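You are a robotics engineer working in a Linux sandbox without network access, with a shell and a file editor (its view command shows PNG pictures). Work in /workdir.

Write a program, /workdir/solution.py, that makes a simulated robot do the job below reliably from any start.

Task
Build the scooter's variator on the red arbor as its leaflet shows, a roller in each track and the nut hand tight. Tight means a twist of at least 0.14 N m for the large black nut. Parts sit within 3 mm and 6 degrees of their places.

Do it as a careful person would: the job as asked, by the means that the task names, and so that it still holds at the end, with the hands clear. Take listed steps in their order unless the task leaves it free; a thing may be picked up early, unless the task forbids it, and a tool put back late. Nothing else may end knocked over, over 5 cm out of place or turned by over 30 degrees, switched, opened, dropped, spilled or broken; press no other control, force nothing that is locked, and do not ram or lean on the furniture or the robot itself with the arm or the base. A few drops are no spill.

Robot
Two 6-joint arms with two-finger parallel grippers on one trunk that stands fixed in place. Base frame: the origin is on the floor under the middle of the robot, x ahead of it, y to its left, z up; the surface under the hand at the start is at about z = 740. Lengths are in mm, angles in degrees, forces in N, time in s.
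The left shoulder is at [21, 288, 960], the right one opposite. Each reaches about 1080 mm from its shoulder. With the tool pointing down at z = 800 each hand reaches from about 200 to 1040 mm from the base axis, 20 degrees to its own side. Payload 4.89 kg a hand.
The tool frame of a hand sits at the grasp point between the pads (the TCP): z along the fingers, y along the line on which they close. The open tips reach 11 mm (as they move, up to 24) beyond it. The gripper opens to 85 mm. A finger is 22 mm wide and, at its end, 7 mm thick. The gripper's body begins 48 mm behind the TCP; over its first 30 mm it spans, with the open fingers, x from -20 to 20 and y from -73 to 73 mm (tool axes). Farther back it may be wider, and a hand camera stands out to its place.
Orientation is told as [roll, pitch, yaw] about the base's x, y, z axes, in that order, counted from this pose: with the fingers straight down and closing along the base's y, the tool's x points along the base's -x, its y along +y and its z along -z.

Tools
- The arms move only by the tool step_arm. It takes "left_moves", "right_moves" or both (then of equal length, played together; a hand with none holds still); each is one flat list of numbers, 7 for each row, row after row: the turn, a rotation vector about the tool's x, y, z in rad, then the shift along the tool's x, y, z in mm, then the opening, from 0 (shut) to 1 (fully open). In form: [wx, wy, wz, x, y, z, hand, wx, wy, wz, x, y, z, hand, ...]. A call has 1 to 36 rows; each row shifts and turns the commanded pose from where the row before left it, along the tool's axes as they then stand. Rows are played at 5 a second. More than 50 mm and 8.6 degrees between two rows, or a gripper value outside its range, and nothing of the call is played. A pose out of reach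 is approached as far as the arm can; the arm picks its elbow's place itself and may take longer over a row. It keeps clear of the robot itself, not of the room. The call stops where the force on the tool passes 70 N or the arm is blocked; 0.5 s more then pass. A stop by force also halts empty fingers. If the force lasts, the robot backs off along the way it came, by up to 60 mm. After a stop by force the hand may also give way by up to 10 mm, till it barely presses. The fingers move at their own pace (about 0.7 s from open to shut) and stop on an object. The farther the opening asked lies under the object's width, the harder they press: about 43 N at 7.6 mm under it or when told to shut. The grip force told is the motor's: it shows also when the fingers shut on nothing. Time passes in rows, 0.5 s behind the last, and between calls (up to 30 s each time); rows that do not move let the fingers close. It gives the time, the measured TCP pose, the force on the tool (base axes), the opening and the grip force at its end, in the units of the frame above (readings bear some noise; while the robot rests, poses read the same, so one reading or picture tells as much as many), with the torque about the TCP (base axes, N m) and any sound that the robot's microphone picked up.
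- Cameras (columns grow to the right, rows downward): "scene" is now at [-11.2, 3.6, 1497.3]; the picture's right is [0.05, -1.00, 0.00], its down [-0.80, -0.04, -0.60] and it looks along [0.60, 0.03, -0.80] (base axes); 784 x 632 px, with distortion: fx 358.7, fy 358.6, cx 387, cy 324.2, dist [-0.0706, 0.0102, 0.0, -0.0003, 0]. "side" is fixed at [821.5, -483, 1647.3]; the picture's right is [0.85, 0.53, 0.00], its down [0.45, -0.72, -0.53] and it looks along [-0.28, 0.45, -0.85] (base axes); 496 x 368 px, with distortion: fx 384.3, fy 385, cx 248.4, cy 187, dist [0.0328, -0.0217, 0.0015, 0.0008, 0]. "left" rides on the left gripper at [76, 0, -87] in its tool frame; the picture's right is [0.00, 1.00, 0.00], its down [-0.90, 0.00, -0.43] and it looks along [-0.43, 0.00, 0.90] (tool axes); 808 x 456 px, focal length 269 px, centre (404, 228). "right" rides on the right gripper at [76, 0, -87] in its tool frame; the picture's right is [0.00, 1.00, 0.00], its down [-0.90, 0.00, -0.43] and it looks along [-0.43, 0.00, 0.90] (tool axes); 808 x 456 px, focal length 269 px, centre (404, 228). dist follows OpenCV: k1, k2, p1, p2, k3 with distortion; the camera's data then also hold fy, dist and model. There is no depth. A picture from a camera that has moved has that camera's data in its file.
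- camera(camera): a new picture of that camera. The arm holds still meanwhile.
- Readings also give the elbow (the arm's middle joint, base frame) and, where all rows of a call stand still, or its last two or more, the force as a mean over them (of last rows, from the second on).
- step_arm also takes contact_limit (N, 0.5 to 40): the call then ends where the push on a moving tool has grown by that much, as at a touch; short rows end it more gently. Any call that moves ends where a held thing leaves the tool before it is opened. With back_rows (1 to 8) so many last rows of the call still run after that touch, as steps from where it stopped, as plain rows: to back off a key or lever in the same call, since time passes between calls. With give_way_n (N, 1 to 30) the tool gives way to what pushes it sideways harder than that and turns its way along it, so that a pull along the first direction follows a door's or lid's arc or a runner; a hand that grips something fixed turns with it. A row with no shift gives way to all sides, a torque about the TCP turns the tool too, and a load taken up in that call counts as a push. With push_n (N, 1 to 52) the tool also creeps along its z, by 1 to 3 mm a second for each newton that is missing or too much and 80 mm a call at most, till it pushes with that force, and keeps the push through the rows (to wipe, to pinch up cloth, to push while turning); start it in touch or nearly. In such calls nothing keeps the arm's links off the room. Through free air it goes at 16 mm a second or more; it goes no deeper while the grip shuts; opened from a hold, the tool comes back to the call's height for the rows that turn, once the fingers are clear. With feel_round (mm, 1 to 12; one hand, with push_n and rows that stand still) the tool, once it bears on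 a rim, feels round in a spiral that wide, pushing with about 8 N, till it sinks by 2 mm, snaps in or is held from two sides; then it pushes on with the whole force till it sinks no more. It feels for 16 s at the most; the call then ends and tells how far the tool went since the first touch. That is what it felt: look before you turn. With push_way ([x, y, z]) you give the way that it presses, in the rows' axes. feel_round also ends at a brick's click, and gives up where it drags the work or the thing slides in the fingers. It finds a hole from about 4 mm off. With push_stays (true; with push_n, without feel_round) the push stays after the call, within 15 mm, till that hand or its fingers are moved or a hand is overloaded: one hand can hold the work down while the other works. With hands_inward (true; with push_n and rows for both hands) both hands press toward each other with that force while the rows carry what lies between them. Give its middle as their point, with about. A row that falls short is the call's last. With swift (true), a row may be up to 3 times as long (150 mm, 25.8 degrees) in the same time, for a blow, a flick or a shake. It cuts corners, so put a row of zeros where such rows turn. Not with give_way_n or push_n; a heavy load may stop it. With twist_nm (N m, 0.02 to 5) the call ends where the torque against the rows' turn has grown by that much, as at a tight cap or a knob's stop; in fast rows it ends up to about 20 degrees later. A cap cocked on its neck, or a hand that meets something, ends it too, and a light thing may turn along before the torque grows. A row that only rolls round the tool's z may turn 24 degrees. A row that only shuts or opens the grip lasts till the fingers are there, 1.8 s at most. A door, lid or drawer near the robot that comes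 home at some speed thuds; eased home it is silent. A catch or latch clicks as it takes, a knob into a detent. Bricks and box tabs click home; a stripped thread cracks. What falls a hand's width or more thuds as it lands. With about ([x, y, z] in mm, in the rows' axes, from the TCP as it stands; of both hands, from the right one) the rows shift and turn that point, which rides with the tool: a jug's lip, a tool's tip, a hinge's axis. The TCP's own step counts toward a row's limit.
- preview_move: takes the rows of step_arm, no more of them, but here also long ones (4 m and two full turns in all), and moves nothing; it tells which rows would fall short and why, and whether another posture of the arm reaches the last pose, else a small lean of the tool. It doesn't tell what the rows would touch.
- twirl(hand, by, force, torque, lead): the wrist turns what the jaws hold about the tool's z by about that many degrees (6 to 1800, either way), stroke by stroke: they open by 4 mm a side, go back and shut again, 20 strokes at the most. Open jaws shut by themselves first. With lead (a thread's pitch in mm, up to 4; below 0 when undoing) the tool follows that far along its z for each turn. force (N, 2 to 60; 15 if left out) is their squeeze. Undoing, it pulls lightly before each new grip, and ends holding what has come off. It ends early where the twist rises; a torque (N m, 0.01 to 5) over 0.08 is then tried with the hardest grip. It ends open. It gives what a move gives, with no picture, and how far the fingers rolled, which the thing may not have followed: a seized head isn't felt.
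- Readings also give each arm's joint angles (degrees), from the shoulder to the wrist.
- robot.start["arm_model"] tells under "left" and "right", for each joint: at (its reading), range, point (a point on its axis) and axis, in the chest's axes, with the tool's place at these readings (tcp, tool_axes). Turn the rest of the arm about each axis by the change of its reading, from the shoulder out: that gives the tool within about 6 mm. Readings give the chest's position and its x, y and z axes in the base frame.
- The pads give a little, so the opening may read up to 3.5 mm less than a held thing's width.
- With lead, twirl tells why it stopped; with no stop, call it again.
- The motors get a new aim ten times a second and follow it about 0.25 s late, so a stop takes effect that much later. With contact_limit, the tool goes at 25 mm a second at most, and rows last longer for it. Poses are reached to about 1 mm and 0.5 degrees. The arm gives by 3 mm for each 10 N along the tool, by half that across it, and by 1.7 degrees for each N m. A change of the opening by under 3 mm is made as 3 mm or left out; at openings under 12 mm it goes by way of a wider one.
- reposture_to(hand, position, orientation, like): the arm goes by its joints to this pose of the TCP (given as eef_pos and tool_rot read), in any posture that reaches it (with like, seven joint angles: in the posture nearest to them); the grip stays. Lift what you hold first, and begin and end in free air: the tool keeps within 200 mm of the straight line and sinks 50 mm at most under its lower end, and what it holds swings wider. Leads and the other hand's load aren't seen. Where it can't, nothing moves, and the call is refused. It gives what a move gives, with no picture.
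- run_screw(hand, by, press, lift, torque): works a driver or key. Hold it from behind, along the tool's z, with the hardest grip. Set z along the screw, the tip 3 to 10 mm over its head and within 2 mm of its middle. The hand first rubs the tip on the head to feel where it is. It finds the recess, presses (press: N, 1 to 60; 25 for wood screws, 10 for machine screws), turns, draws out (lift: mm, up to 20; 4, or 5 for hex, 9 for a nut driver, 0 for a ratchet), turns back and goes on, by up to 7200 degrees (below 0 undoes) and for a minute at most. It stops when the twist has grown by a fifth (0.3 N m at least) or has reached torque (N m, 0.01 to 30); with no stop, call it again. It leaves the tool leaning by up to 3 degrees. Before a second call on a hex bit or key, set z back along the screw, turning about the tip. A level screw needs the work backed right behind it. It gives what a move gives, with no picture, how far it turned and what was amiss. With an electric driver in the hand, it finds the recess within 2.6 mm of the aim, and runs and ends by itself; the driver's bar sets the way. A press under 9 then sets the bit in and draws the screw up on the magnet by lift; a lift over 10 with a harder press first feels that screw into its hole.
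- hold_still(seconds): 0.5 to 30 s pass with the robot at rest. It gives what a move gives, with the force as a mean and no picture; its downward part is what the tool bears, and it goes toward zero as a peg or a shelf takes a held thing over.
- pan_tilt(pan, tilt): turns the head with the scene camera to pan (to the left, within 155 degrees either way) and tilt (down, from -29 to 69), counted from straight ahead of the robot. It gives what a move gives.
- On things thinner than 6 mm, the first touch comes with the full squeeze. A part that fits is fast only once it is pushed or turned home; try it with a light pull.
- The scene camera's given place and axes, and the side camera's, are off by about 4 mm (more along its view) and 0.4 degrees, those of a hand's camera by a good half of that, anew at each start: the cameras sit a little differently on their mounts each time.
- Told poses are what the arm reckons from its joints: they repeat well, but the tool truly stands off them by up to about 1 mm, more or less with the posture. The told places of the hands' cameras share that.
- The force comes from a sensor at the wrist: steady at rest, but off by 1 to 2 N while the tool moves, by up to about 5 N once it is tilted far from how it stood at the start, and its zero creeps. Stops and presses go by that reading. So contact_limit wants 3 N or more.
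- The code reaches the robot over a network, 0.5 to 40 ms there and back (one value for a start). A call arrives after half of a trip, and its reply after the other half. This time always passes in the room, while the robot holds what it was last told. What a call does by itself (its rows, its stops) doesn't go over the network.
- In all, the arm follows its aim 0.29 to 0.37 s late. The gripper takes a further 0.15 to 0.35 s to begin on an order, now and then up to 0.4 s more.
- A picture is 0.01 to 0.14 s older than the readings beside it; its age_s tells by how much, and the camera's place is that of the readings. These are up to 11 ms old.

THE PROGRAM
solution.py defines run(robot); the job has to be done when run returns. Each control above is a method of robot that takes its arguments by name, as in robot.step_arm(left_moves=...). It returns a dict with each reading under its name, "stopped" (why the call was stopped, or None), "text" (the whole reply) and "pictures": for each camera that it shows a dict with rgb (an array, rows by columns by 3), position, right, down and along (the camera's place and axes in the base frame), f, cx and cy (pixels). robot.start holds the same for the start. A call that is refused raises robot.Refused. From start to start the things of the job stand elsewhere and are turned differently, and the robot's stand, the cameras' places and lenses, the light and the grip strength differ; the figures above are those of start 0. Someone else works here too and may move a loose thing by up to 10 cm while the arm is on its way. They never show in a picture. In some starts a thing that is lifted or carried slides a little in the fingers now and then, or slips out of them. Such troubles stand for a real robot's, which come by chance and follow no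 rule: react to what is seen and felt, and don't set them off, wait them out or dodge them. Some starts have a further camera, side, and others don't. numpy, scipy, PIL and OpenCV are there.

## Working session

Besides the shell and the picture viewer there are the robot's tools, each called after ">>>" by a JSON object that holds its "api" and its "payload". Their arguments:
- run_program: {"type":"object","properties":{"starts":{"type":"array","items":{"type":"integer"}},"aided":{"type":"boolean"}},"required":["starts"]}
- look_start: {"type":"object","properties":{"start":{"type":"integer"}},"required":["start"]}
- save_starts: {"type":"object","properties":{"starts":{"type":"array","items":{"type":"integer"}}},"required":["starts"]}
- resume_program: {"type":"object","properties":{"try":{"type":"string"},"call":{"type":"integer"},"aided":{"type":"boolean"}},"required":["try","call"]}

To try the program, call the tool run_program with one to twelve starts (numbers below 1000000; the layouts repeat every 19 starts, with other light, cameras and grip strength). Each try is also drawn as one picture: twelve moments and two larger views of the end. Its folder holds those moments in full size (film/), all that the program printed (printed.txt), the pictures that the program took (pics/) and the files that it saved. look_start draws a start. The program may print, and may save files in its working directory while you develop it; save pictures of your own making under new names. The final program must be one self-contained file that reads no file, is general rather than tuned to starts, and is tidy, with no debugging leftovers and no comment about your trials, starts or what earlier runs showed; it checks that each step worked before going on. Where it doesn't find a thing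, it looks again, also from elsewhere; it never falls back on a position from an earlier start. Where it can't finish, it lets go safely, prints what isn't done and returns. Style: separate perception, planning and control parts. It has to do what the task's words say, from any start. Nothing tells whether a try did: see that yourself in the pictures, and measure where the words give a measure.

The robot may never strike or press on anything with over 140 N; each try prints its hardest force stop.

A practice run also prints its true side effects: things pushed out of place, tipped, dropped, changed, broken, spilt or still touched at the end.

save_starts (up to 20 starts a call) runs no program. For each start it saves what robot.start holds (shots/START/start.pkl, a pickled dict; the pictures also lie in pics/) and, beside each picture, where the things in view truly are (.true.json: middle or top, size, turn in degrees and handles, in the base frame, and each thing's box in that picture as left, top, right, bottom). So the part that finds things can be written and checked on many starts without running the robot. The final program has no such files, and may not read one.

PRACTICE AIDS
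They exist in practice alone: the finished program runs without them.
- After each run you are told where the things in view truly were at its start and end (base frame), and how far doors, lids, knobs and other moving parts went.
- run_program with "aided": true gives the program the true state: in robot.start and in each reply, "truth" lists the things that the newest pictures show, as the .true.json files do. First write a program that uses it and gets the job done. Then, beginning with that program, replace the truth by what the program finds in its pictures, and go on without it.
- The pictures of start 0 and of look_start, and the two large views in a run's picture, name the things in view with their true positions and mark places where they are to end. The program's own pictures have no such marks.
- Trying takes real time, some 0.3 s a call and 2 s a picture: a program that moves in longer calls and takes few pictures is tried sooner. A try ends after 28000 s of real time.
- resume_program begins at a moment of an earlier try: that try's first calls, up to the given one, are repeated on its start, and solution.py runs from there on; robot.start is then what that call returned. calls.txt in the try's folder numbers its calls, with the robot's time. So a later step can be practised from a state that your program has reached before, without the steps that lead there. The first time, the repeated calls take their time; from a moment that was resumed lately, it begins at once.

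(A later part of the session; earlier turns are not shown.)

```bash
cd /workdir; cat src/g_job.py
```

```text
# =============================================================================
# Control: the job
# =============================================================================

SURVEY_HEIGHT = TABLE + 300
SURVEY_ROWS = {"left": (150, 380), "right": (-100, -320)}
ARBOR_ROOM = 125


class Job:
    """Finds the parts and puts them on the arbor, checking each step."""

    def __init__(self, robot):
        self.hands = {side: Hand(robot, side) for side in SIDES}
        self.hand = self.hands["right"]
        self.survey = self.stack = self.board = None
        self.clutter = np.zeros(MAP_SIZE, np.float32)
        self.surveys = 0
        self.loose = []            # the parts that lie about
        self.dead_ends = []        # places where a close look found nothing
        self.blocked = []          # grasps that met something or did not hold
        self.last_place = None     # where a missing part was last
        self.unchecked = False     # whether the stack may have changed since it was last looked at
        self.tight = False

    # ---- what is known

    @property
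    def things(self):
        return [*self.stack.things, self.board, *self.loose]

    def terrain(self, without=None):
        return Terrain([thing for thing in self.things if thing and thing is not without], self.clutter)

    def missing(self, shapes=LEAFLET):
        return [shape for shape in shapes
                if sum(thing.shape is shape for thing in self.loose + self.stack.things) < LEAFLET[shape].count]

    # ---- getting about

    def travel(self, goal, opening=None, without=None):
        hand = self.hand
        width = max(hand.width, opening or 0)
        way = route(hand.arm, self.terrain(without), hand.aim, goal, width, hand.hold)
        if opening is not None and hand.aim[2] < way[0][2] - 1:
            hand.follow(way[:1])
            way = way[1:]
        hand.opening = hand.opening if opening is None else opening
        hand.follow(way)

    def park(self):
        hand = self.hand
        rest = make_pose([430, 520 * hand.arm.outward, TABLE + 360])
        if apart(hand.aim, rest) > 5:
            if self.stack:
                self.travel(rest)
            else:
                hand.move(at_height(hand.aim, max(hand.aim[2], SURVEY_HEIGHT)))
                hand.move(rest, 42)

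    def use(self, side):
        """Makes a hand the working one, with the other out of its way."""
        if side != self.hand.side:
            self.park()
            self.hand = self.hands[side]
        return self.hand

    def look_round(self, point, count=2, without=None):
        """Close pictures of a point from several sides, by the hand that is nearer."""
        if self.hand.arm.outward * point[1] < -130:
            self.use("left" if point[1] > 0 else "right")
        views = []
        for pose in viewpoints(self.hand.arm, self.terrain(), point, self.hand.aim, count):
            self.travel(pose, opening=85)
            views.append(self.hand.look())
        return views

    # ---- finding things

    def survey_table(self):
        """Pictures of the whole table from high above, each time from somewhat other places."""
        dx, dy, yaw = [(0, 0, 0), (-70, 60, 20), (-35, -70, -20), (-100, 0, 0)][self.surveys % 4]
        views = []
        for side in sorted(SIDES, key=lambda s: s != self.hand.side):
            hand, own = self.use(side), []
            for k, y in enumerate(SURVEY_ROWS[side][::-1]):
                for x in (480, 660, 840)[::1 - 2 * k]:
                    pose = make_pose([x + dx, y + dy, SURVEY_HEIGHT], yaw)
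                    if self.stack and not own:
                        self.travel(pose, opening=85)
                    hand.opening = 85
                    hand.move(pose, 42)
                    own.append(hand.look())
            if not self.stack:
                hand.mount = mount_from_pads(own[:3])
                for view in own:
                    view.remount(hand.mount)
            views.append((hand, own))
        self.survey = Survey([view for _, own in views for view in own])
        self.surveys += 1
        for hand, own in views:
            hand.wood_hue = float(np.median([view.wood_hue for view in own]))

    def find_fixtures(self):
        """Finds the arbor and the roller board, and measures the arbor and the camera of each hand."""
        for _ in range(4):
            self.survey_table()
            arbor = self.survey.arbor()
            self.board = self.survey.board()
            if arbor and self.board:
                break
        else:
            raise GiveUp("the arbor or the roller board was not found")
        self.stack = Stack({side: arbor for side in SIDES})
        self.last_place = arbor.place
        self.add_large_parts()
        for side in sorted(SIDES, key=lambda s: s != self.hand.side):
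            hand, views = self.use(side), []
            for yaw in (-110, 0, 110):
                self.travel(hand.arm.unwound([make_pose(arbor.point(0, 0, ARBOR.height + 26), yaw)])[0], opening=85)
                views.append(hand.look())
            rough = located(ARBOR, views, arbor.place, TABLE, 8)
            hand.mount, self.stack.arbors[side] = mount_and_arbor(views, hand.mount, rough)
        if apart(*(arbor.place for arbor in self.stack.arbors.values())) > 3:
            raise GiveUp("the two hands do not agree on where the arbor is")

    def add_large_parts(self):
        self.loose += self.survey.large_parts(self.missing(LARGE), self.things)
        self.clutter = self.survey.clutter(self.things)

    def examine(self, place, shapes, without=None):
        """Looks closely at a place for one of the shapes."""
        levels = self.terrain(without).levels(place)
        views = self.look_round(np.array([place[0], place[1], max(levels) + 8]))
        covers = [thing for thing in self.things
                  if thing is not without and thing.shape is not BOARD and apart(thing.place, place) < 130]
        if not views:
            return None
        return (recognised(shapes, views, place, levels, covers, former=without)
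                or propped(shapes if without else self.missing(shapes), views, place, levels, covers))

    def add_small_parts(self):
        """Looks at the survey's spots, the most promising first, till no small part is missing."""
        pegs = [self.board.point(*peg) for peg in PEGS]
        spots = [spot for spot in self.survey.small_spots(self.things) if all(apart(spot.place, p) > 20 for p in pegs)]
        spots += [Spot(peg[:2], np.array(HUES[WASHER]), 4.0) for peg in pegs]
        vain = 0
        while vain < 8:
            wanted = self.missing(HUES)
            spots = [spot for spot in spots if any(spot.hue_gap(shape) < 0.7 for shape in wanted)
                     and all(apart(spot.place, thing.place) > 14 for thing in self.loose)]
            if not spots:
                break
            spot = max(spots, key=lambda s: (
                s.merit - 2.5 * min(s.hue_gap(shape) for shape in wanted) - apart(s.place, self.last_place) / 500
                - apart(s.place, self.hand.aim) / 1000 - 1.5 * sum(apart(s.place, p) < 10 for p in self.dead_ends)))
            spots.remove(spot)
            on_peg = any(apart(spot.place, peg) < 1 for peg in pegs)
            shapes = (SHIM, WASHER) if on_peg else [shape for shape in HUES if spot.hue_gap(shape) < 0.7]
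            thing = self.examine(spot.place, shapes)
            if thing and thing.shape in wanted and all(apart(thing.place, t.place) > 10 for t in self.loose):
                self.loose.append(thing)
            else:
                self.dead_ends.append(spot.place)
                vain += 1
        self.clutter = self.survey.clutter(self.things)

    def search(self):
        self.survey_table()
        self.add_large_parts()
        self.add_small_parts()

    def take_stock(self):
        """Finds all the parts before any is covered by the stack."""
        if self.surveys == 1:
            self.add_small_parts()
            if self.missing():
                self.search()

    def inspected(self, thing):
        """Measures a loose part anew."""
        found = self.examine(thing.place, [thing.shape], without=thing)
        self.loose.remove(thing)
        if found is None:
            self.last_place = thing.place
            raise Setback(f"the {thing.shape.name} is not where it was")
        self.loose.append(found.plain())
        return self.loose[-1]

    # ---- taking and putting down

    def untried(self, grasps):
        """The grasps unlike any that has failed, those of the working hand being preferred."""
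        def fresh(g):
            return all(apart(g.pose, b.pose) > 6 or np.abs(wrap(g.pose[3:] - b.pose[3:])).max() > 16
                       or abs(g.width - b.width) > 2 for b in self.blocked)
        return sorted(filter(fresh, grasps), key=lambda g: g.cost + 0.7 * (g.side != self.hand.side))

    def take_hold(self, grasp):
        """Closes the fingers; if they meet the corners of a faceted part, it takes that by its flats instead."""
        hand, step = self.hand, LEAFLET[grasp.thing.shape]
        held = hand.pinch(grasp.width, step.squeeze, grasp.press)
        if held and hand.width > step.flats + 0.9 and abs(grasp.thing.seen_from(hand.pose).axes[2, 2]) > 0.98:
            poses = np.array([rolled(grasp.pose, by) for by in (-22.5, 22.5)])
            costs = hand.arm.strain(poses) + self.terrain(grasp.thing).crowding(hand.arm, poses, grasp.opening, grasp.width)
            if np.isfinite(costs.min()):
                hand.set_fingers(grasp.opening)
                hand.move(rolled(hand.aim, (-22.5, 22.5)[costs.argmin()]))
                held = hand.pinch(grasp.width, step.squeeze, 0)
        return held

    def pick(self, grasp):
        hand, thing = self.use(grasp.side), grasp.thing
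        self.travel(shifted(grasp.pose, 42 * UP), opening=grasp.opening)
        covers = [t for t in self.things if t is not thing and t.shape is not BOARD and apart(t.place, thing.place) < 130]
        now = refined(thing, [hand.look()], [0.7, 0.7, 0.1, 0.1, 0.1, 1], covers=covers, reaches=(2, 1.5))
        if now.support < 0.3:
            self.blocked.append(grasp)
            raise Setback(f"the {thing.shape.name} is not to be seen under the hand")
        goal = shifted(grasp.pose, now.place - thing.place)
        hand.line_up(at_height(goal, hand.aim[2]))
        if hand.feel_down(goal[2]) > 2.5 or not self.take_hold(grasp):
            hand.set_fingers(grasp.opening)
            hand.rise(40)
            self.blocked.append(grasp)
            raise Setback(f"the fingers did not get hold of the {thing.shape.name}")
        view = hand.first_view = hand.look()
        twist = 0 if thing.shape is PLATE else view.pose[3] - goal[3]
        hand.hold = in_fingers(replace(now, axes=thing.axes), view, twist).seen_from(view.pose)
        self.loose.remove(thing)
        self.last_place = thing.place
        hand.rise(thing.shape.height if thing.foot > TABLE + 30 else 20)

    def check_hold(self):
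        """Looks at the carried part; tells how far it has slid in the fingers."""
        hand = self.hand
        view, before = hand.look(), hand.hold
        hand.hold = still_in_fingers(hand.held, view, hand.first_view).seen_from(view.pose)
        swing = Rotation.from_matrix(hand.hold.axes @ before.axes.T).magnitude()
        return float(np.linalg.norm(hand.hold.place - before.place)), np.degrees(swing)

    def put_down(self, flip=0.0):
        """Sets the held part on a free place of the table."""
        hand = self.hand
        attitude = flipped(hand.held, hand.pose[3], flip)
        places = free_places(self.survey, self.things, hand.aim)
        for way_up in (attitude.settled(), attitude):
            goal = table_pose(hand.arm, self.terrain(), places, hand.hold, way_up, hand.held_width)
            if goal is not None:
                break
        else:
            raise GiveUp(f"there is no room to put the {hand.hold.shape.name} down")
        self.last_place = goal
        self.travel(shifted(goal, 22 * UP))
        hand.feel_down(goal[2] - 3, step=2.0, limit=3.5)
        self.loose.append(hand.held)
        hand.let_go(14)
        hand.rise(35)
        return self.loose[-1]

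    def move_aside(self, thing):
        """Brings a small part, just measured, to a free place and, if it can, upright."""
        arms = [hand.arm for hand in self.hands.values()]
        grasps = self.untried(moving_grasps(thing, arms, self.terrain(thing)))
        if not grasps:
            self.blocked.clear()
            raise Setback(f"there is no way to take the {thing.shape.name}")
        self.pick(grasps[0])
        return self.put_down(grasps[0].flip)

    def small_parts_near(self, place, within, without=None):
        near = [t for t in self.loose if t.shape not in LARGE and t is not without and apart(t.place, place) < within]
        return sorted(near, key=lambda t: apart(t.place, place))

    def clear_arbor(self):
        """Takes away the small parts that the pulley face would cover or put out of reach."""
        while near := [t for t in self.small_parts_near(self.stack.arbor.place, ARBOR_ROOM)
                       if t.shape in (SLIDE, SLEEVE, NUT) or apart(t.place, self.stack.arbor.place) < 90]:
            self.move_aside(self.inspected(near[-1]))

    def take(self, shape):
        """Picks up a part so that it can go on the arbor, first making room or setting it upright."""
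        for _ in range(3):
            if any(thing.shape is shape for thing in self.loose):
                break
            self.search()
        else:
            raise GiveUp(f"no {shape.name} was found")
        thing = min((t for t in self.loose if t.shape is shape), key=lambda t: apart(t.place, self.stack.arbor.place))
        arms = {side: hand.arm for side, hand in self.hands.items()}
        for _ in range(6):
            thing = self.inspected(thing)
            on_top = self.small_parts_near(thing.place, shape.radius) if shape in LARGE else []
            grasp = next((g for g in self.untried(mounting_grasps(thing, arms.values(), self.terrain(thing)))
                          if seat_pose(arms[g.side], thing.seen_from(g.pose), self.stack.free_seats(shape, g.side))), None)
            if on_top:
                self.move_aside(self.inspected(on_top[0]))
            elif grasp and (grasp.cost < 6 or shape not in TUMBLING):
                return self.pick(grasp)
            elif shape not in TUMBLING:
                self.blocked.clear()
                raise Setback(f"there is no way to take the {shape.name}")
            else:
                thing = self.move_aside(thing)
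        raise Setback(f"the {shape.name} could not be set ready")

    # ---- building

    def over_seat(self):
        """The held part's seat, the pose at which it is let go, and the one from which it is lowered."""
        hand = self.hand
        shape, tip = hand.hold.shape, self.stack.arbors[hand.side].point(0, 0, ARBOR.height)
        found = seat_pose(hand.arm, hand.hold, self.stack.free_seats(shape, hand.side))
        if found is None:
            raise Setback(f"the {shape.name} cannot be brought to its seat as it is held")
        goal, seat = found
        above = 24 if shape in (ROLLER, SLIDE) else tip[2] + 8 - seat.foot
        return seat, at_height(goal, max(goal[2] + LEAFLET[shape].drop, tip[2] - 46)), shifted(goal, above * UP)

    def lower_in(self, seat, goal):
        """Feels the held part down to its depth, trying round about wherever it catches."""
        hand = self.hand
        step, centre, least, nudges = LEAFLET[seat.shape], goal, np.inf, []
        gentle = seat.shape in (ROLLER, SLIDE, PLATE, NUT)
        while (short := hand.feel_down(goal[2], step=2.0 if gentle else 3.5)) > step.enough:
            if short < least - 4:
                centre, least, nudges = hand.aim, short, list(step.nudges)
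            if not nudges:
                raise Setback(f"the {seat.shape.name} does not go in")
            x, y, yaw = nudges.pop(0)
            hand.rise(4)
            aside = shifted(at_height(centre, hand.aim[2]), turn("z", seat.yaw) @ [x, y, 0])
            hand.line_up(aside + [0, 0, 0, yaw, 0, 0])

    def screw_nut_on(self):
        for _ in range(4):
            if TWIST_REACHED in self.hand.twirl(900, force=20, torque=HAND_TIGHT, lead=THREAD_PITCH):
                self.tight = True
                return

    def screw_nut_off(self, nut):
        """Takes a nut that sits badly off the thread again."""
        hand = self.hand
        grasps = mounting_grasps(replace(nut, axes=turn("z", nut.yaw)), [hand.arm], self.terrain(nut))
        if not grasps:
            raise GiveUp("the nut sits badly and is out of reach")
        self.tight, self.unchecked = False, True
        self.travel(shifted(grasps[0].pose, 30 * UP), opening=grasps[0].opening)
        hand.feel_down(grasps[0].pose[2])
        self.loose.remove(nut)
        if any(CAME_OFF in hand.twirl(-900, force=20, torque=1.0, lead=-THREAD_PITCH) for _ in range(4)):
            hand.pinch(LEAFLET[NUT].width, LEAFLET[NUT].squeeze, 0)
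            hand.hold = grasps[0].thing.seen_from(grasps[0].pose)
        hand.rise(30)

    def put_in(self):
        """Brings the held part to its seat and lets it go there."""
        hand = self.hand
        shape, self.unchecked = hand.hold.shape, True
        self.last_place = self.stack.arbor.place
        self.travel(self.over_seat()[2])
        slid, swung = self.check_hold()
        if slid > 4 or swung > 6:
            raise Setback(f"the {shape.name} has slid in the fingers")
        seat, goal, above = self.over_seat()
        hand.line_up(above)
        try:
            self.lower_in(seat, goal)
            if shape is NUT:
                self.screw_nut_on()
            else:
                hand.let_go(5.5 if shape is ROLLER else 8 if shape is SLIDE else 11)
        finally:
            hand.move(at_height(hand.aim, above[2] + 5), 12)

    def check_stack(self, shape):
        """Looks which seats of a kind of part are taken; if a part is amiss, it looks again from all sides."""
        middle = self.stack.arbor.point(0, 0, LEAFLET[shape].foot + 10)
        elsewhere = [t for t in self.loose if t.shape is not shape or t.foot < TABLE + 45]
        for count in (2, 4):
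            views = self.look_round(middle, count)
            astray = read_stack(self.stack, shape, views, self.hand.side)
            self.loose = list(elsewhere)
            if sum(t.shape is shape for t in self.things) == LEAFLET[shape].count and not astray:
                break
        else:
            stray = best_of([t for t in (*astray, stray_on_stack(self.stack, shape, views, self.hand.side)) if t], 0)
            if stray and self.missing([shape]):
                self.loose.append(stray)
        self.unchecked = False

    def do_step(self, shape):
        """Puts all parts of one kind on the arbor; after a setback it looks again and goes on from there."""
        setbacks = 0
        while True:
            try:
                if self.hand.hold:
                    self.put_down()
                if self.unchecked:
                    self.check_stack(shape)
                if len(self.stack.parts[shape]) == LEAFLET[shape].count:
                    return
                if shape is FACE:
                    self.take_stock()
                    self.clear_arbor()
                if shape is NUT and (on_thread := self.small_parts_near(self.stack.arbor.place, 5)):
                    self.screw_nut_off(on_thread[0])
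                else:
                    self.take(shape)
                    self.put_in()
            except Setback as why:
                setbacks += 1
                if setbacks > 7 + LEAFLET[shape].count:
                    raise GiveUp(str(why)) from why

    def build(self):
        self.park()
        self.hand = self.hands["left"]
        self.find_fixtures()
        for shape in LEAFLET:
            self.do_step(shape)

    def finish(self):
        """Puts down what is still held, and takes the hands away."""
        for action in (lambda: self.hand.hold and self.put_down(), self.park):
            try:
                action()
            except (Setback, GiveUp) as why:
                print("While clearing up:", why)

    def undone(self):
        left = [shape.name for shape, step in LEAFLET.items()
                if not self.stack or len(self.stack.parts[shape]) < step.count]
        return left + ([] if self.tight else ["tightening the nut"])


def run(robot):
    job = Job(robot)
    try:
        job.build()
    except (GiveUp, Setback, robot.Refused) as why:
        print("Stopped:", why)
    job.finish()
    print("Not done: " + ", ".join(job.undone()) if job.undone() else "The variator is built and its nut is hand tight.")
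```

```bash
cd /workdir; cat src/e_plan.py src/f_hand.py
```

```text
# =============================================================================
# Planning: the leaflet, and how each part is held and put in
# =============================================================================

def spiral(*radii):
    return [(*(r * heading(a))[:2], 0) for r in radii for a in (0, 180, 90, 270, 45, 225, 135, 315)]


ANY_YAW = tuple(range(0, 360, 10))
BY_SIXTHS = tuple(range(0, 360, 60))
SIDEWAYS = [(0, y * s, 0) for y in (1.2, 2.4) for s in (1, -1)]
ROUND_RIB = [(x, y, 0) for x, y in ((-1, 0), (1, 0), (0, 1), (0, -1), (-1, 1.3), (-1, -1.3), (1, 1), (1, -1))]
NOTCH_SEARCH = spiral(1.2) + [(0, 0, a) for a in (5, -5, 10, -10)] + spiral(2.4)


@dataclass(frozen=True)
class Step:
    """One picture of the leaflet."""
    count: int            # how many of the part go on
    foot: float           # the height of its seat over the table
    tips: float           # how far over its foot the finger tips hold it
    width: float          # its width there
    yaws: tuple           # the hand's yaws against the part's that give this hold
    enough: float         # how far short of its depth it may be let go
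    nudges: list          # where to try when it catches: along the seat's x and y, and in yaw
    drop: float = 0.0     # how far over its seat it is let go
    squeeze: float = 8.0
    leeway: float = 1.0   # how much higher the tips may hold it
    flats: float = np.inf  # if it has eight facets there, its width across them


LEAFLET = {
    FACE: Step(1, 36.0, 28.0, 29.5, ANY_YAW, 12, spiral(1.2, 2.4), squeeze=10, flats=28.2),
    SHIM: Step(1, 70.0, -2.5, 29.8, ANY_YAW, 12, spiral(1.2, 2.4), drop=3, squeeze=5.5, leeway=4.5, flats=28.5),
    SLEEVE: Step(1, 72.0, 12.0, 22.6, ANY_YAW, 12, spiral(1.2, 2.4), leeway=4, flats=22.2),
    CUP: Step(1, 71.4, 22.0, 35.6, BY_SIXTHS, 8, spiral(1.2, 2.4)),
    ROLLER: Step(6, 82.0, 9.5, 14.0, (0, 180), 1.6, SIDEWAYS, drop=3),
    PLATE: Step(1, 101.2, 4.5, 26.3, ANY_YAW, 2.5, NOTCH_SEARCH, flats=24.9),
    SLIDE: Step(3, 96.2, 9.5, 19.0, (0, 180), 2.5, ROUND_RIB),
    GEAR: Step(1, 112.6, 2.5, 55.5, ANY_YAW, 6, spiral(1.2, 2.4)),
    WASHER: Step(1, 122.6, -2.0, 26.2, ANY_YAW, 8, spiral(1.2, 2.4), drop=3, squeeze=5.5, leeway=4.5, flats=25.2),
    NUT: Step(1, 125.7, 3.0, 19.0, BY_SIXTHS, 4, spiral(1.0, 2.0), drop=8.6, leeway=2),
}
LARGE = (FACE, CUP, PLATE, GEAR)
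TUMBLING = (SLEEVE, ROLLER, SLIDE, NUT)
THREAD_PITCH, HAND_TIGHT = 1.75, 0.28


class Stack:
    """The arbor, as each hand has measured it, and the parts that are on it."""

    def __init__(self, arbors):
        self.arbors = arbors
        self.parts = {shape: [] for shape in LEAFLET}

    @property
    def arbor(self):
        return self.arbors["left"]

    @property
    def things(self):
        return [self.arbor, *(thing for things in self.parts.values() for thing in things)]

    def seats(self, shape, side):
        """All places of a kind of part, taken or not."""
        base, rest = self.arbors[side].point(0, 0, 0), shape.rests[0]
        z = base[2] + LEAFLET[shape].foot + rest.height
        if shape in (ROLLER, SLIDE):
            carrier, radius, angles = (CUP, 30.5, TRACKS) if shape is ROLLER else (PLATE, 43.1, RIBS)
            carrier = self.parts[carrier][0]
            return [Thing(shape, np.array([*(carrier.place + radius * heading(carrier.yaw + a))[:2], z]),
                          turn("z", carrier.yaw + a) @ rest.axes) for a in angles]
        yaw = self.parts[CUP][0].yaw if shape is PLATE else self.arbor.yaw + 180
        return [Thing(shape, np.array([*base[:2], z]), turn("z", yaw))]

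    def free_seats(self, shape, side):
        return [seat for seat in self.seats(shape, side)
                if all(apart(seat.place, thing.place) > 10 for thing in self.parts[shape])]


# =============================================================================
# Planning: reach and clearance
# =============================================================================

class Arm:
    """Where an arm's wrist lies for poses of its tool, and how well it reaches them."""

    def __init__(self, start, side):
        model, chest = start["arm_model"][side], np.array(start["chest axes"])
        points = np.array([*model["point"], model["tcp"]]) @ chest + start["chest position"]
        axes = np.array(model["axis"]) @ chest
        wrist = points[6] + axes[6] * ((points[5] - points[6]) @ axes[6])
        self.side, self.outward = side, 1 if side == "left" else -1
        self.pivot = points[0]
        self.span = sum(np.linalg.norm(np.cross(points[b] - points[a], axes[1])) for a, b in ((1, 3), (3, 4)))
        self.offset = (wrist - self.pivot) @ axes[1]
        self.link = abs((wrist - points[4]) @ axes[5])
        self.hand = np.linalg.norm(wrist - points[7])

    def posture(self, poses):
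        """For each pose: the three joints of the wrist, the arm's bearing and the hand's twist against it."""
        axes = tool_axes(poses)
        wrist = poses[:, :3] - self.hand * axes[..., 2]
        away = (wrist - self.pivot)[:, :2]
        facing = bearing(away) - np.degrees(np.arcsin(np.clip(self.offset / np.linalg.norm(away, axis=1), -1, 1)))
        across = heading(facing + 90)
        ahead = unit(np.cross(axes[..., 2], across))
        twist = np.degrees(np.arctan2(-(axes[..., 0] * np.cross(ahead, axes[..., 2])).sum(axis=1),
                                      -(axes[..., 0] * ahead).sum(axis=1)))
        bend = wrist - self.link * ahead
        return np.stack([wrist, bend, bend - self.offset * across], axis=1), facing, twist

    def unwound(self, poses):
        """The poses, each with that count of its yaw which the wrist can turn to."""
        poses = np.array(poses, float)
        _, facing, twist = self.posture(poses)
        poses[:, 3] = facing + twist + wrap(poses[:, 3] - facing - twist)
        return poses

    def strain(self, poses):
        """A cost for each pose, endless if it is out of reach or too far on the other arm's side."""
        joints, _, twist = self.posture(poses)
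        stretch = np.linalg.norm(joints[:, 2] - self.pivot, axis=1)
        crossing = np.maximum(-self.outward * poses[:, 1], -self.outward * joints[:, 0, 1])
        within = (np.abs(twist) < 164) & (stretch > 200) & (stretch < self.span - 12) & (crossing < 270)
        return np.where(within, (twist / 130) ** 2 + np.maximum(crossing, 0) / 150, np.inf)


@lru_cache
def hand_points(*widths):
    """Points on the finger pads, and on the rest of the hand with its camera, in the tool frame."""
    def filled(box, step):
        return box_corners(*(np.linspace(a, b, int(abs(b - a) / step) + 2) for a, b in box))

    boxes = [gripper_boxes(width) for width in widths]
    pads = [filled(box, 7) for b in boxes for box in (b[0], b[3])]
    rest = [filled(box, 16) for b in boxes for box in (b[1], b[2], b[4], b[5])]
    rest += [filled(((22, 97), (-15, 15), (-115, -83)), 16), filled(((-22, 22), (-45, 45), (-100, -48)), 22)]
    rest += [circle(38, z, 14)[:, :3] for z in (-100, -135, -170, -205)]
    return np.vstack(pads), np.vstack(rest)


class Terrain:
    """Height maps of the table: one of the known things, and one with all else that may stand there."""

    def __init__(self, things, clutter):
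        self.known = np.max([np.full(MAP_SIZE, TABLE, np.float32), *(thing.relief for thing in things)], axis=0)
        self.all = np.maximum(self.known, clutter).astype(np.float32)
        self.unsure = widened(clutter.astype(np.float32), 110) > TABLE + 70
        self.maps = {}

    def lack(self, poses, points, margin, wary):
        """How far each pose must rise for its points (in the base frame) to keep a margin to the sides."""
        if (margin, wary) not in self.maps:
            self.maps[margin, wary] = widened(self.all if wary else self.known, margin)
        if points.ndim == 2:
            points = poses[:, None, :3] + points @ np.swapaxes(tool_axes(poses), 1, 2)
        return (self.maps[margin, wary][cells(points)] - points[..., 2]).max(axis=1)

    def wrist_lack(self, arm, poses, wary):
        return self.lack(poses, arm.posture(poses)[0] - 62 * UP, 56, wary)

    def headroom_lack(self, arm, poses, width, load=None):
        """How far each pose must rise to pass well clear of everything, with its load."""
        points = np.vstack([*hand_points(round(width)), *([] if load is None else [load.edges[::3]])])
        lack = np.maximum(self.lack(poses, points, 12, True) + 14, self.wrist_lack(arm, poses, True))
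        return np.minimum(lack, TABLE + 300 - poses[:, 2])

    def crowding(self, arm, poses, opening, width):
        """A cost for gripping at each pose, endless if the hand would touch a known thing."""
        pads, rest = hand_points(round(opening), round(width))
        touches = ((self.lack(poses, pads, 2, False) > 0) | (self.lack(poses, rest, 4, False) > -2)
                   | (self.wrist_lack(arm, poses, False) > 0))
        cost = (1.5 * (self.lack(poses, pads, 4, False) > 0) + 0.7 * (self.lack(poses, pads, 8, False) > 0)
                + 1.0 * (self.lack(poses, rest, 12, False) > 0))
        for lack in (self.lack(poses, pads, 4, True), self.lack(poses, rest, 8, True), self.wrist_lack(arm, poses, True)):
            cost = cost + np.maximum(lack, 0) / 12
        return np.where(touches, np.inf, cost)

    def levels(self, place):
        """The heights on which something near a place may rest."""
        heights = np.sort(self.known[np.linalg.norm(MAP - place[:2], axis=-1) < 9])
        groups = np.split(heights, np.flatnonzero(np.diff(heights) > 1.8) + 1)
        return [float(np.median(g)) for g in groups if len(g) > 0.15 * len(heights)]

    def in_sight(self, eyes, point, from_distance):
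        """Whether each eye sees a point, leaving aside what is close to that point."""
        rays = unit(eyes - point)
        samples = point + rays[:, None] * np.arange(from_distance, 130, 3.0)[:, None]
        return (self.known[cells(samples)] < samples[..., 2]).all(axis=1)


def straight(start, goal, step):
    """The poses of a straight move, one for each row."""
    way = goal - start
    count = int(max(1, np.ceil(np.linalg.norm(way[:3]) / step), np.ceil(np.abs(way[3:]).sum() / 8)))
    return [start + way * (k + 1) / count for k in range(count)]


def route(arm, terrain, start, goal, width, load):
    """A way that rises, passes over whatever lies between, and comes down on the goal; slow near tall unknown things."""
    fine = np.array([start, *straight(start, goal, 8)])
    step = 18 if terrain.unsure[cells(fine[fine[:, 2] < TABLE + 220])].any() else 42 if load is None else 30
    lack = terrain.headroom_lack(arm, fine, width, load)
    if apart(start, goal) > 30:
        lack = np.maximum(lack, TABLE + (80 if load is None else 100) - fine[:, 2])
    needed = fine[:, 2] + np.maximum(lack, 0)
    along = np.linspace(0, max(apart(start, goal), 1), len(fine))
    fine[:, 2] = (needed - 0.8 * np.maximum(np.abs(along[:, None] - along) - step, 0)).max(axis=1)
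    way = [start]
    for k, pose in enumerate(fine):
        if k in (0, len(fine) - 1) or len(straight(way[-1], fine[k + 1], step)) > 1:
            way += straight(way[-1], pose, step)
    return way[1:] + straight(way[-1], goal, step)


def viewpoints(arm, terrain, point, now, count=2):
    """Poses from which the hand camera sees a point closely, from different sides."""
    poses = arm.unwound([make_pose(point + 58 * UP, yaw) for yaw in range(0, 360, 15)])
    rise = np.maximum(terrain.headroom_lack(arm, poses, 85), 0)
    poses[:, 2] += rise
    eyes = poses[:, :3] + tool_axes(poses) @ [76, 0, -87]
    cost = rise / 25 + 0.5 * arm.strain(poses) + 6 * ~terrain.in_sight(eyes, point, 14)
    chosen = []
    for _ in range(count):
        best = np.argmin(cost + np.abs(poses[:, 3] - (chosen[-1] if chosen else now)[3]) / 300)
        if np.isfinite(cost[best]):
            chosen.append(poses[best])
            cost = cost + 8 * (np.abs(wrap(poses[:, 3] - poses[best, 3])) < 88)
    return chosen


# =============================================================================
# Planning: grasps
# =============================================================================

@dataclass
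class Grasp:
    """A way to take a thing."""
    thing: Thing
    side: str
    pose: np.ndarray
    width: float
    opening: float
    cost: float
    flip: float = 0.0     # the turn that it gets if it is only put elsewhere
    press: float = 0.0    # how much deeper the hand then aims, to keep its tips on what a thin ring lies on


def poses_for(arm, hold, seat, period):
    """The poses that bring a held thing to a seat, turned by any multiple of a period (0: anyhow)."""
    turns = Rotation.from_euler("z", np.arange(0, 360, max(period, 10))[:, None], degrees=True).as_matrix()
    axes = turns @ seat.axes @ hold.axes.T
    angles = Rotation.from_matrix(axes @ TOOL_DOWN).as_euler("ZYX", degrees=True)
    return arm.unwound(np.hstack([seat.place - axes @ hold.place, angles]))


def seat_pose(arm, hold, seats):
    """The easiest pose that brings a held part to one of the seats, and that seat; or None."""
    period = 0 if hold.shape in (GEAR, NUT) else hold.shape.rests[0].period
    options = [(cost, pose, seat) for seat in seats for poses in [poses_for(arm, hold, seat, period)]
               for cost, pose in zip(arm.strain(poses), poses) if np.isfinite(cost)]
    return min(options, key=lambda o: o[0])[1:] if options else None


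def mounting_grasps(thing, arms, terrain):
    """The grasps with which a part can go straight on the arbor, best first."""
    step, grasps = LEAFLET[thing.shape], []
    if thing.lean > (7 if thing.shape in TUMBLING else 35):
        return grasps
    frame, thin = thing.axes @ thing.shape.rests[0].axes.T, step.tips < 0
    tcp = thing.place + frame[:, 2] * (step.tips - thing.shape.rests[0].height + tip_reach(step.width))
    angles = Rotation.from_matrix([frame @ turn("z", yaw) for yaw in step.yaws]).as_euler("ZYX", degrees=True)
    for arm, (slack, cost) in product(arms, ((10 if thing.shape is CUP or thin else 14, 0), (8, 1.2))):
        poses = arm.unwound([make_pose(tcp, *a) for a in angles])
        pads = hand_points(round(step.width + slack), round(step.width))[0]
        rise = np.clip(terrain.lack(poses, pads, 2, False) + 0.3, 0, step.leeway)
        poses[:, 2] += rise
        costs = cost + rise / 2 + arm.strain(poses) + terrain.crowding(arm, poses, step.width + slack, step.width)
        grasps += [Grasp(thing, arm.side, pose, step.width, step.width + slack, c, press=thin * r)
                   for pose, c, r in zip(poses, costs, rise) if np.isfinite(c)]
    return sorted(grasps, key=lambda g: g.cost)


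def flipped(thing, yaw, flip):
    return thing.moved(np.array([0, 0, 0, 0, flip, 0]), turn("z", yaw))


def moving_grasps(thing, arms, terrain):
    """The grasps with which a small part can be put elsewhere, and on the way set upright; best first."""
    grasps = []
    period = 90 if thing.shape is SLIDE or abs(thing.axes[2, 2]) < 0.9 else 60 if thing.shape is NUT else 15
    for angle in range(0, 360, 15):
        yaw, square = thing.yaw + angle, angle % period == 0
        width = float(np.ptp(thing.edges @ heading(yaw + 90)))
        askew = abs(np.sin(2 * np.arccos(np.clip(thing.axes[:, 2] @ heading(yaw + 90), -1, 1)))) + (not square)
        holds = [(pitch, 0, aside, abs(pitch) / 25 + abs(aside) / 2 + 12 * (thing.lean > 45))
                 for pitch, aside in product((0, -20, 20, -35, 35, 50), (0, -2, 2, -5, 5, -8, 8) if square else (0, -3, 3))]
        holds += [(pitch, flip, 0, 0 if flipped(thing, yaw, flip).lean < 30 else 6) for pitch, flip in ((-35, 90), (55, -90))
                  if square and flipped(thing, yaw, flip).lean < thing.lean - 45]
        deepest = [moving_pose(thing, width, yaw, *hold[:3]) for hold in holds]
        for arm, (slack, more) in product(arms, ((14, 0), (8, 1.2))):
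            poses = arm.unwound(deepest)
            pads = hand_points(round(width + slack), round(width))[0]
            poses[:, 2] += np.maximum(terrain.lack(poses, pads, 2, False) + 1, 0)
            bite = tip_reach(width) - np.array([thing.seen_from(pose).place[2] for pose in poses])
            under_middle = thing.place[2] - poses[:, 2] - (pads @ tool_axes(poses)[:, 2].T).min(axis=0)
            costs = (more + 6 * askew + (3 - bite) / 2 + arm.strain(poses)
                     + terrain.crowding(arm, poses, width + slack, width))
            costs[(bite < -4) | (under_middle < 0.8)] = np.inf
            grasps += [Grasp(thing, arm.side, pose, width, width + slack, cost + hold[3], hold[1])
                       for pose, cost, hold in zip(poses, costs, holds) if np.isfinite(cost)]
    return sorted(grasps, key=lambda g: g.cost)


def moving_pose(thing, width, yaw, pitch, flip, aside):
    """The pose for a deep hold with which the thing, once flipped, still reaches lower than the fingers."""
    pose = make_pose(thing.place, yaw, pitch)
    pose = shifted(pose, tool_axes(pose) @ [aside, 0, 3 - tip_reach(width)])
    if not flip:
        return pose
    new_up = -np.sign(flip) * heading(yaw)
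    pads = pose[:3] + hand_points(round(width))[0] @ tool_axes(pose).T
    return shifted(pose, new_up * max((thing.edges @ new_up).min() - (pads @ new_up).min(), 0))


def table_pose(arm, terrain, places, hold, attitude, width):
    """The easiest pose that sets a held thing on the table at one of the places, in a given attitude."""
    options = []
    for rank, place in enumerate(places):
        seat = replace(attitude, place=np.array([*place, TABLE + attitude.place[2] - attitude.foot]))
        poses = poses_for(arm, hold, seat, 0)
        costs = 0.3 * rank + arm.strain(poses) + terrain.crowding(arm, poses + [0, 0, 4, 0, 0, 0], width + 14, width)
        options += [(cost, pose) for cost, pose in zip(costs, poses) if np.isfinite(cost)]
    return min(options, key=lambda o: o[0])[1] if options else None


def free_places(survey, things, near):
    """Places on the bare table with room round them, away from the arbor; the best first."""
    room = depth_within(survey.bare & ~footprint(things))
    arbor = next(thing for thing in things if thing.shape is ARBOR)
    fair = (np.linalg.norm(MAP - arbor.place[:2], axis=-1) > 150) & (MAP[..., 0] < 850) & (np.abs(MAP[..., 1]) < 480)
    merit = 200 + np.minimum(room, 75) - np.linalg.norm(MAP - near[:2], axis=-1) / 8
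    merit = (merit * (fair & (room > 35))).astype(np.float32)
    places = []
    while len(places) < 8 and merit.max() > 0:
        places.append(MAP[np.unravel_index(merit.argmax(), MAP_SIZE)])
        merit[np.linalg.norm(MAP - places[-1], axis=-1) < 70] = 0
    return places


# =============================================================================
# Control: one hand
# =============================================================================

TOUCHED, SLIPPED = "as much as was asked", "left the tool"
TWIST_REACHED, CAME_OFF = "torque asked for", "come off"


class Setback(Exception):
    """Something did not go as planned; a fresh look and another try may mend it."""


class GiveUp(Exception):
    """The job cannot be finished."""


class Hand:
    """Moves one hand, keeps track of its commanded pose and of what it holds."""

    def __init__(self, robot, side):
        self.robot, self.side, self.reply = robot, side, robot.start
        self.arm = Arm(robot.start, side)
        self.aim = np.zeros(6)
        self.aim = self.pose
        self.opening = self.width
        self.mount, self.wood_hue = np.zeros(6), 0.0
        self.hold, self.held_width, self.first_view = None, 0.0, None

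    @property
    def width(self):
        return self.reply[self.side + "_grip_width"]

    @property
    def pose(self):
        roll, pitch, yaw = self.reply[self.side + "_tool_rot"]
        return make_pose(self.reply[self.side + "_eef_pos"], self.aim[3] + wrap(yaw - self.aim[3]), pitch, roll)

    @property
    def held(self):
        return self.hold.carried_to(self.pose)

    @property
    def grips(self):
        """Whether the fingers press on something as wide as what they are to hold."""
        return self.reply[self.side + "_grip_force"] > 4 and abs(self.width - self.held_width) < 3.5

    def play(self, way, **options):
        """Sends the poses of a way as rows; gives the reason if the call was stopped."""
        rows = []
        for a, b in zip([self.aim, *way], way):
            axes = tool_axes(a)
            rows += [*Rotation.from_matrix(axes.T @ tool_axes(b)).as_rotvec(), *((b - a)[:3] @ axes),
                     min(self.opening / 85, 1.0)]
        self.reply = self.robot.step_arm(**{self.side + "_moves": [float(v) for v in rows]}, **options)
        stop = self.reply["stopped"] or ""
        self.aim = way[-1]
        if stop:
            self.aim = at_height(self.aim, self.pose[2]) if TOUCHED in stop else self.arm.unwound([self.pose])[0]
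        return stop

    def follow(self, way, **options):
        """Goes along a way in free air, or up to a touch if one is asked for; makes sure of its load."""
        for first in range(0, len(way), 36):
            stop = self.play(way[first:first + 36], **options)
            miss, play = self.pose - self.aim, np.array([0.9, 0.9, 0.9, 0.45, 0.45, 0.45])
            if not options:
                self.aim = self.aim + miss - np.clip(miss, -play, play)
            if self.hold and (SLIPPED in stop or not self.grips):
                name = self.hold.shape.name
                self.play([self.aim] * 3)
                self.hold = self.hold if self.grips else None
                raise Setback(f"the {name} has slipped")
            if TOUCHED in stop:
                return
            if stop or np.abs(miss).max() > 8:
                raise Setback(f"the {self.side} arm did not get there")

    def move(self, goal, step=30):
        self.follow(straight(self.aim, goal, step))

    def rise(self, by):
        self.move(shifted(self.aim, by * UP), 15)

    def line_up(self, goal):
        """Moves to a pose and takes out what the finger tips then stand off to the side."""
        self.move(goal)
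        for _ in range(2):
            miss = (self.pose[:3] - goal[:3] + 22 * (tool_axes(self.pose) - tool_axes(goal))[:, 2]) * [1, 1, 0]
            if np.abs(miss).max() < 0.55:
                return
            self.aim = shifted(goal, miss)
            self.move(goal)

    def feel_down(self, z, step=3.0, limit=4.5):
        """Sinks to a height or till it touches; tells by how much it fell short."""
        if self.aim[2] > z:
            self.follow(straight(self.aim, at_height(self.aim, z), step), contact_limit=limit)
        return self.pose[2] - z

    def set_fingers(self, opening):
        self.opening = max(opening, 0.0)
        self.play([self.aim] * 3)

    def pinch(self, width, squeeze, press):
        """Closes the fingers on a thing of a known width, aiming deeper by press; tells whether they hold it."""
        self.held_width = width
        if press:
            self.play([shifted(self.aim, -press * UP)])
        self.set_fingers(width - squeeze)
        held = self.grips
        self.held_width = self.width
        return held

    def let_go(self, slack):
        self.hold = None
        self.set_fingers(self.held_width + slack)

    def look(self):
        self.play([self.aim])
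        picture = self.robot.camera(camera=self.side)["pictures"][self.side]
        return View(picture, self.pose, self.width, self.mount, self.wood_hue)

    def twirl(self, by, **options):
        """Turns what lies between the fingers; gives the reason if it stopped early."""
        self.hold = None
        self.reply = self.robot.twirl(hand=self.side, by=by, **options)
        self.aim, self.opening = self.arm.unwound([self.pose])[0], self.width
        return self.reply["stopped"] or ""
```

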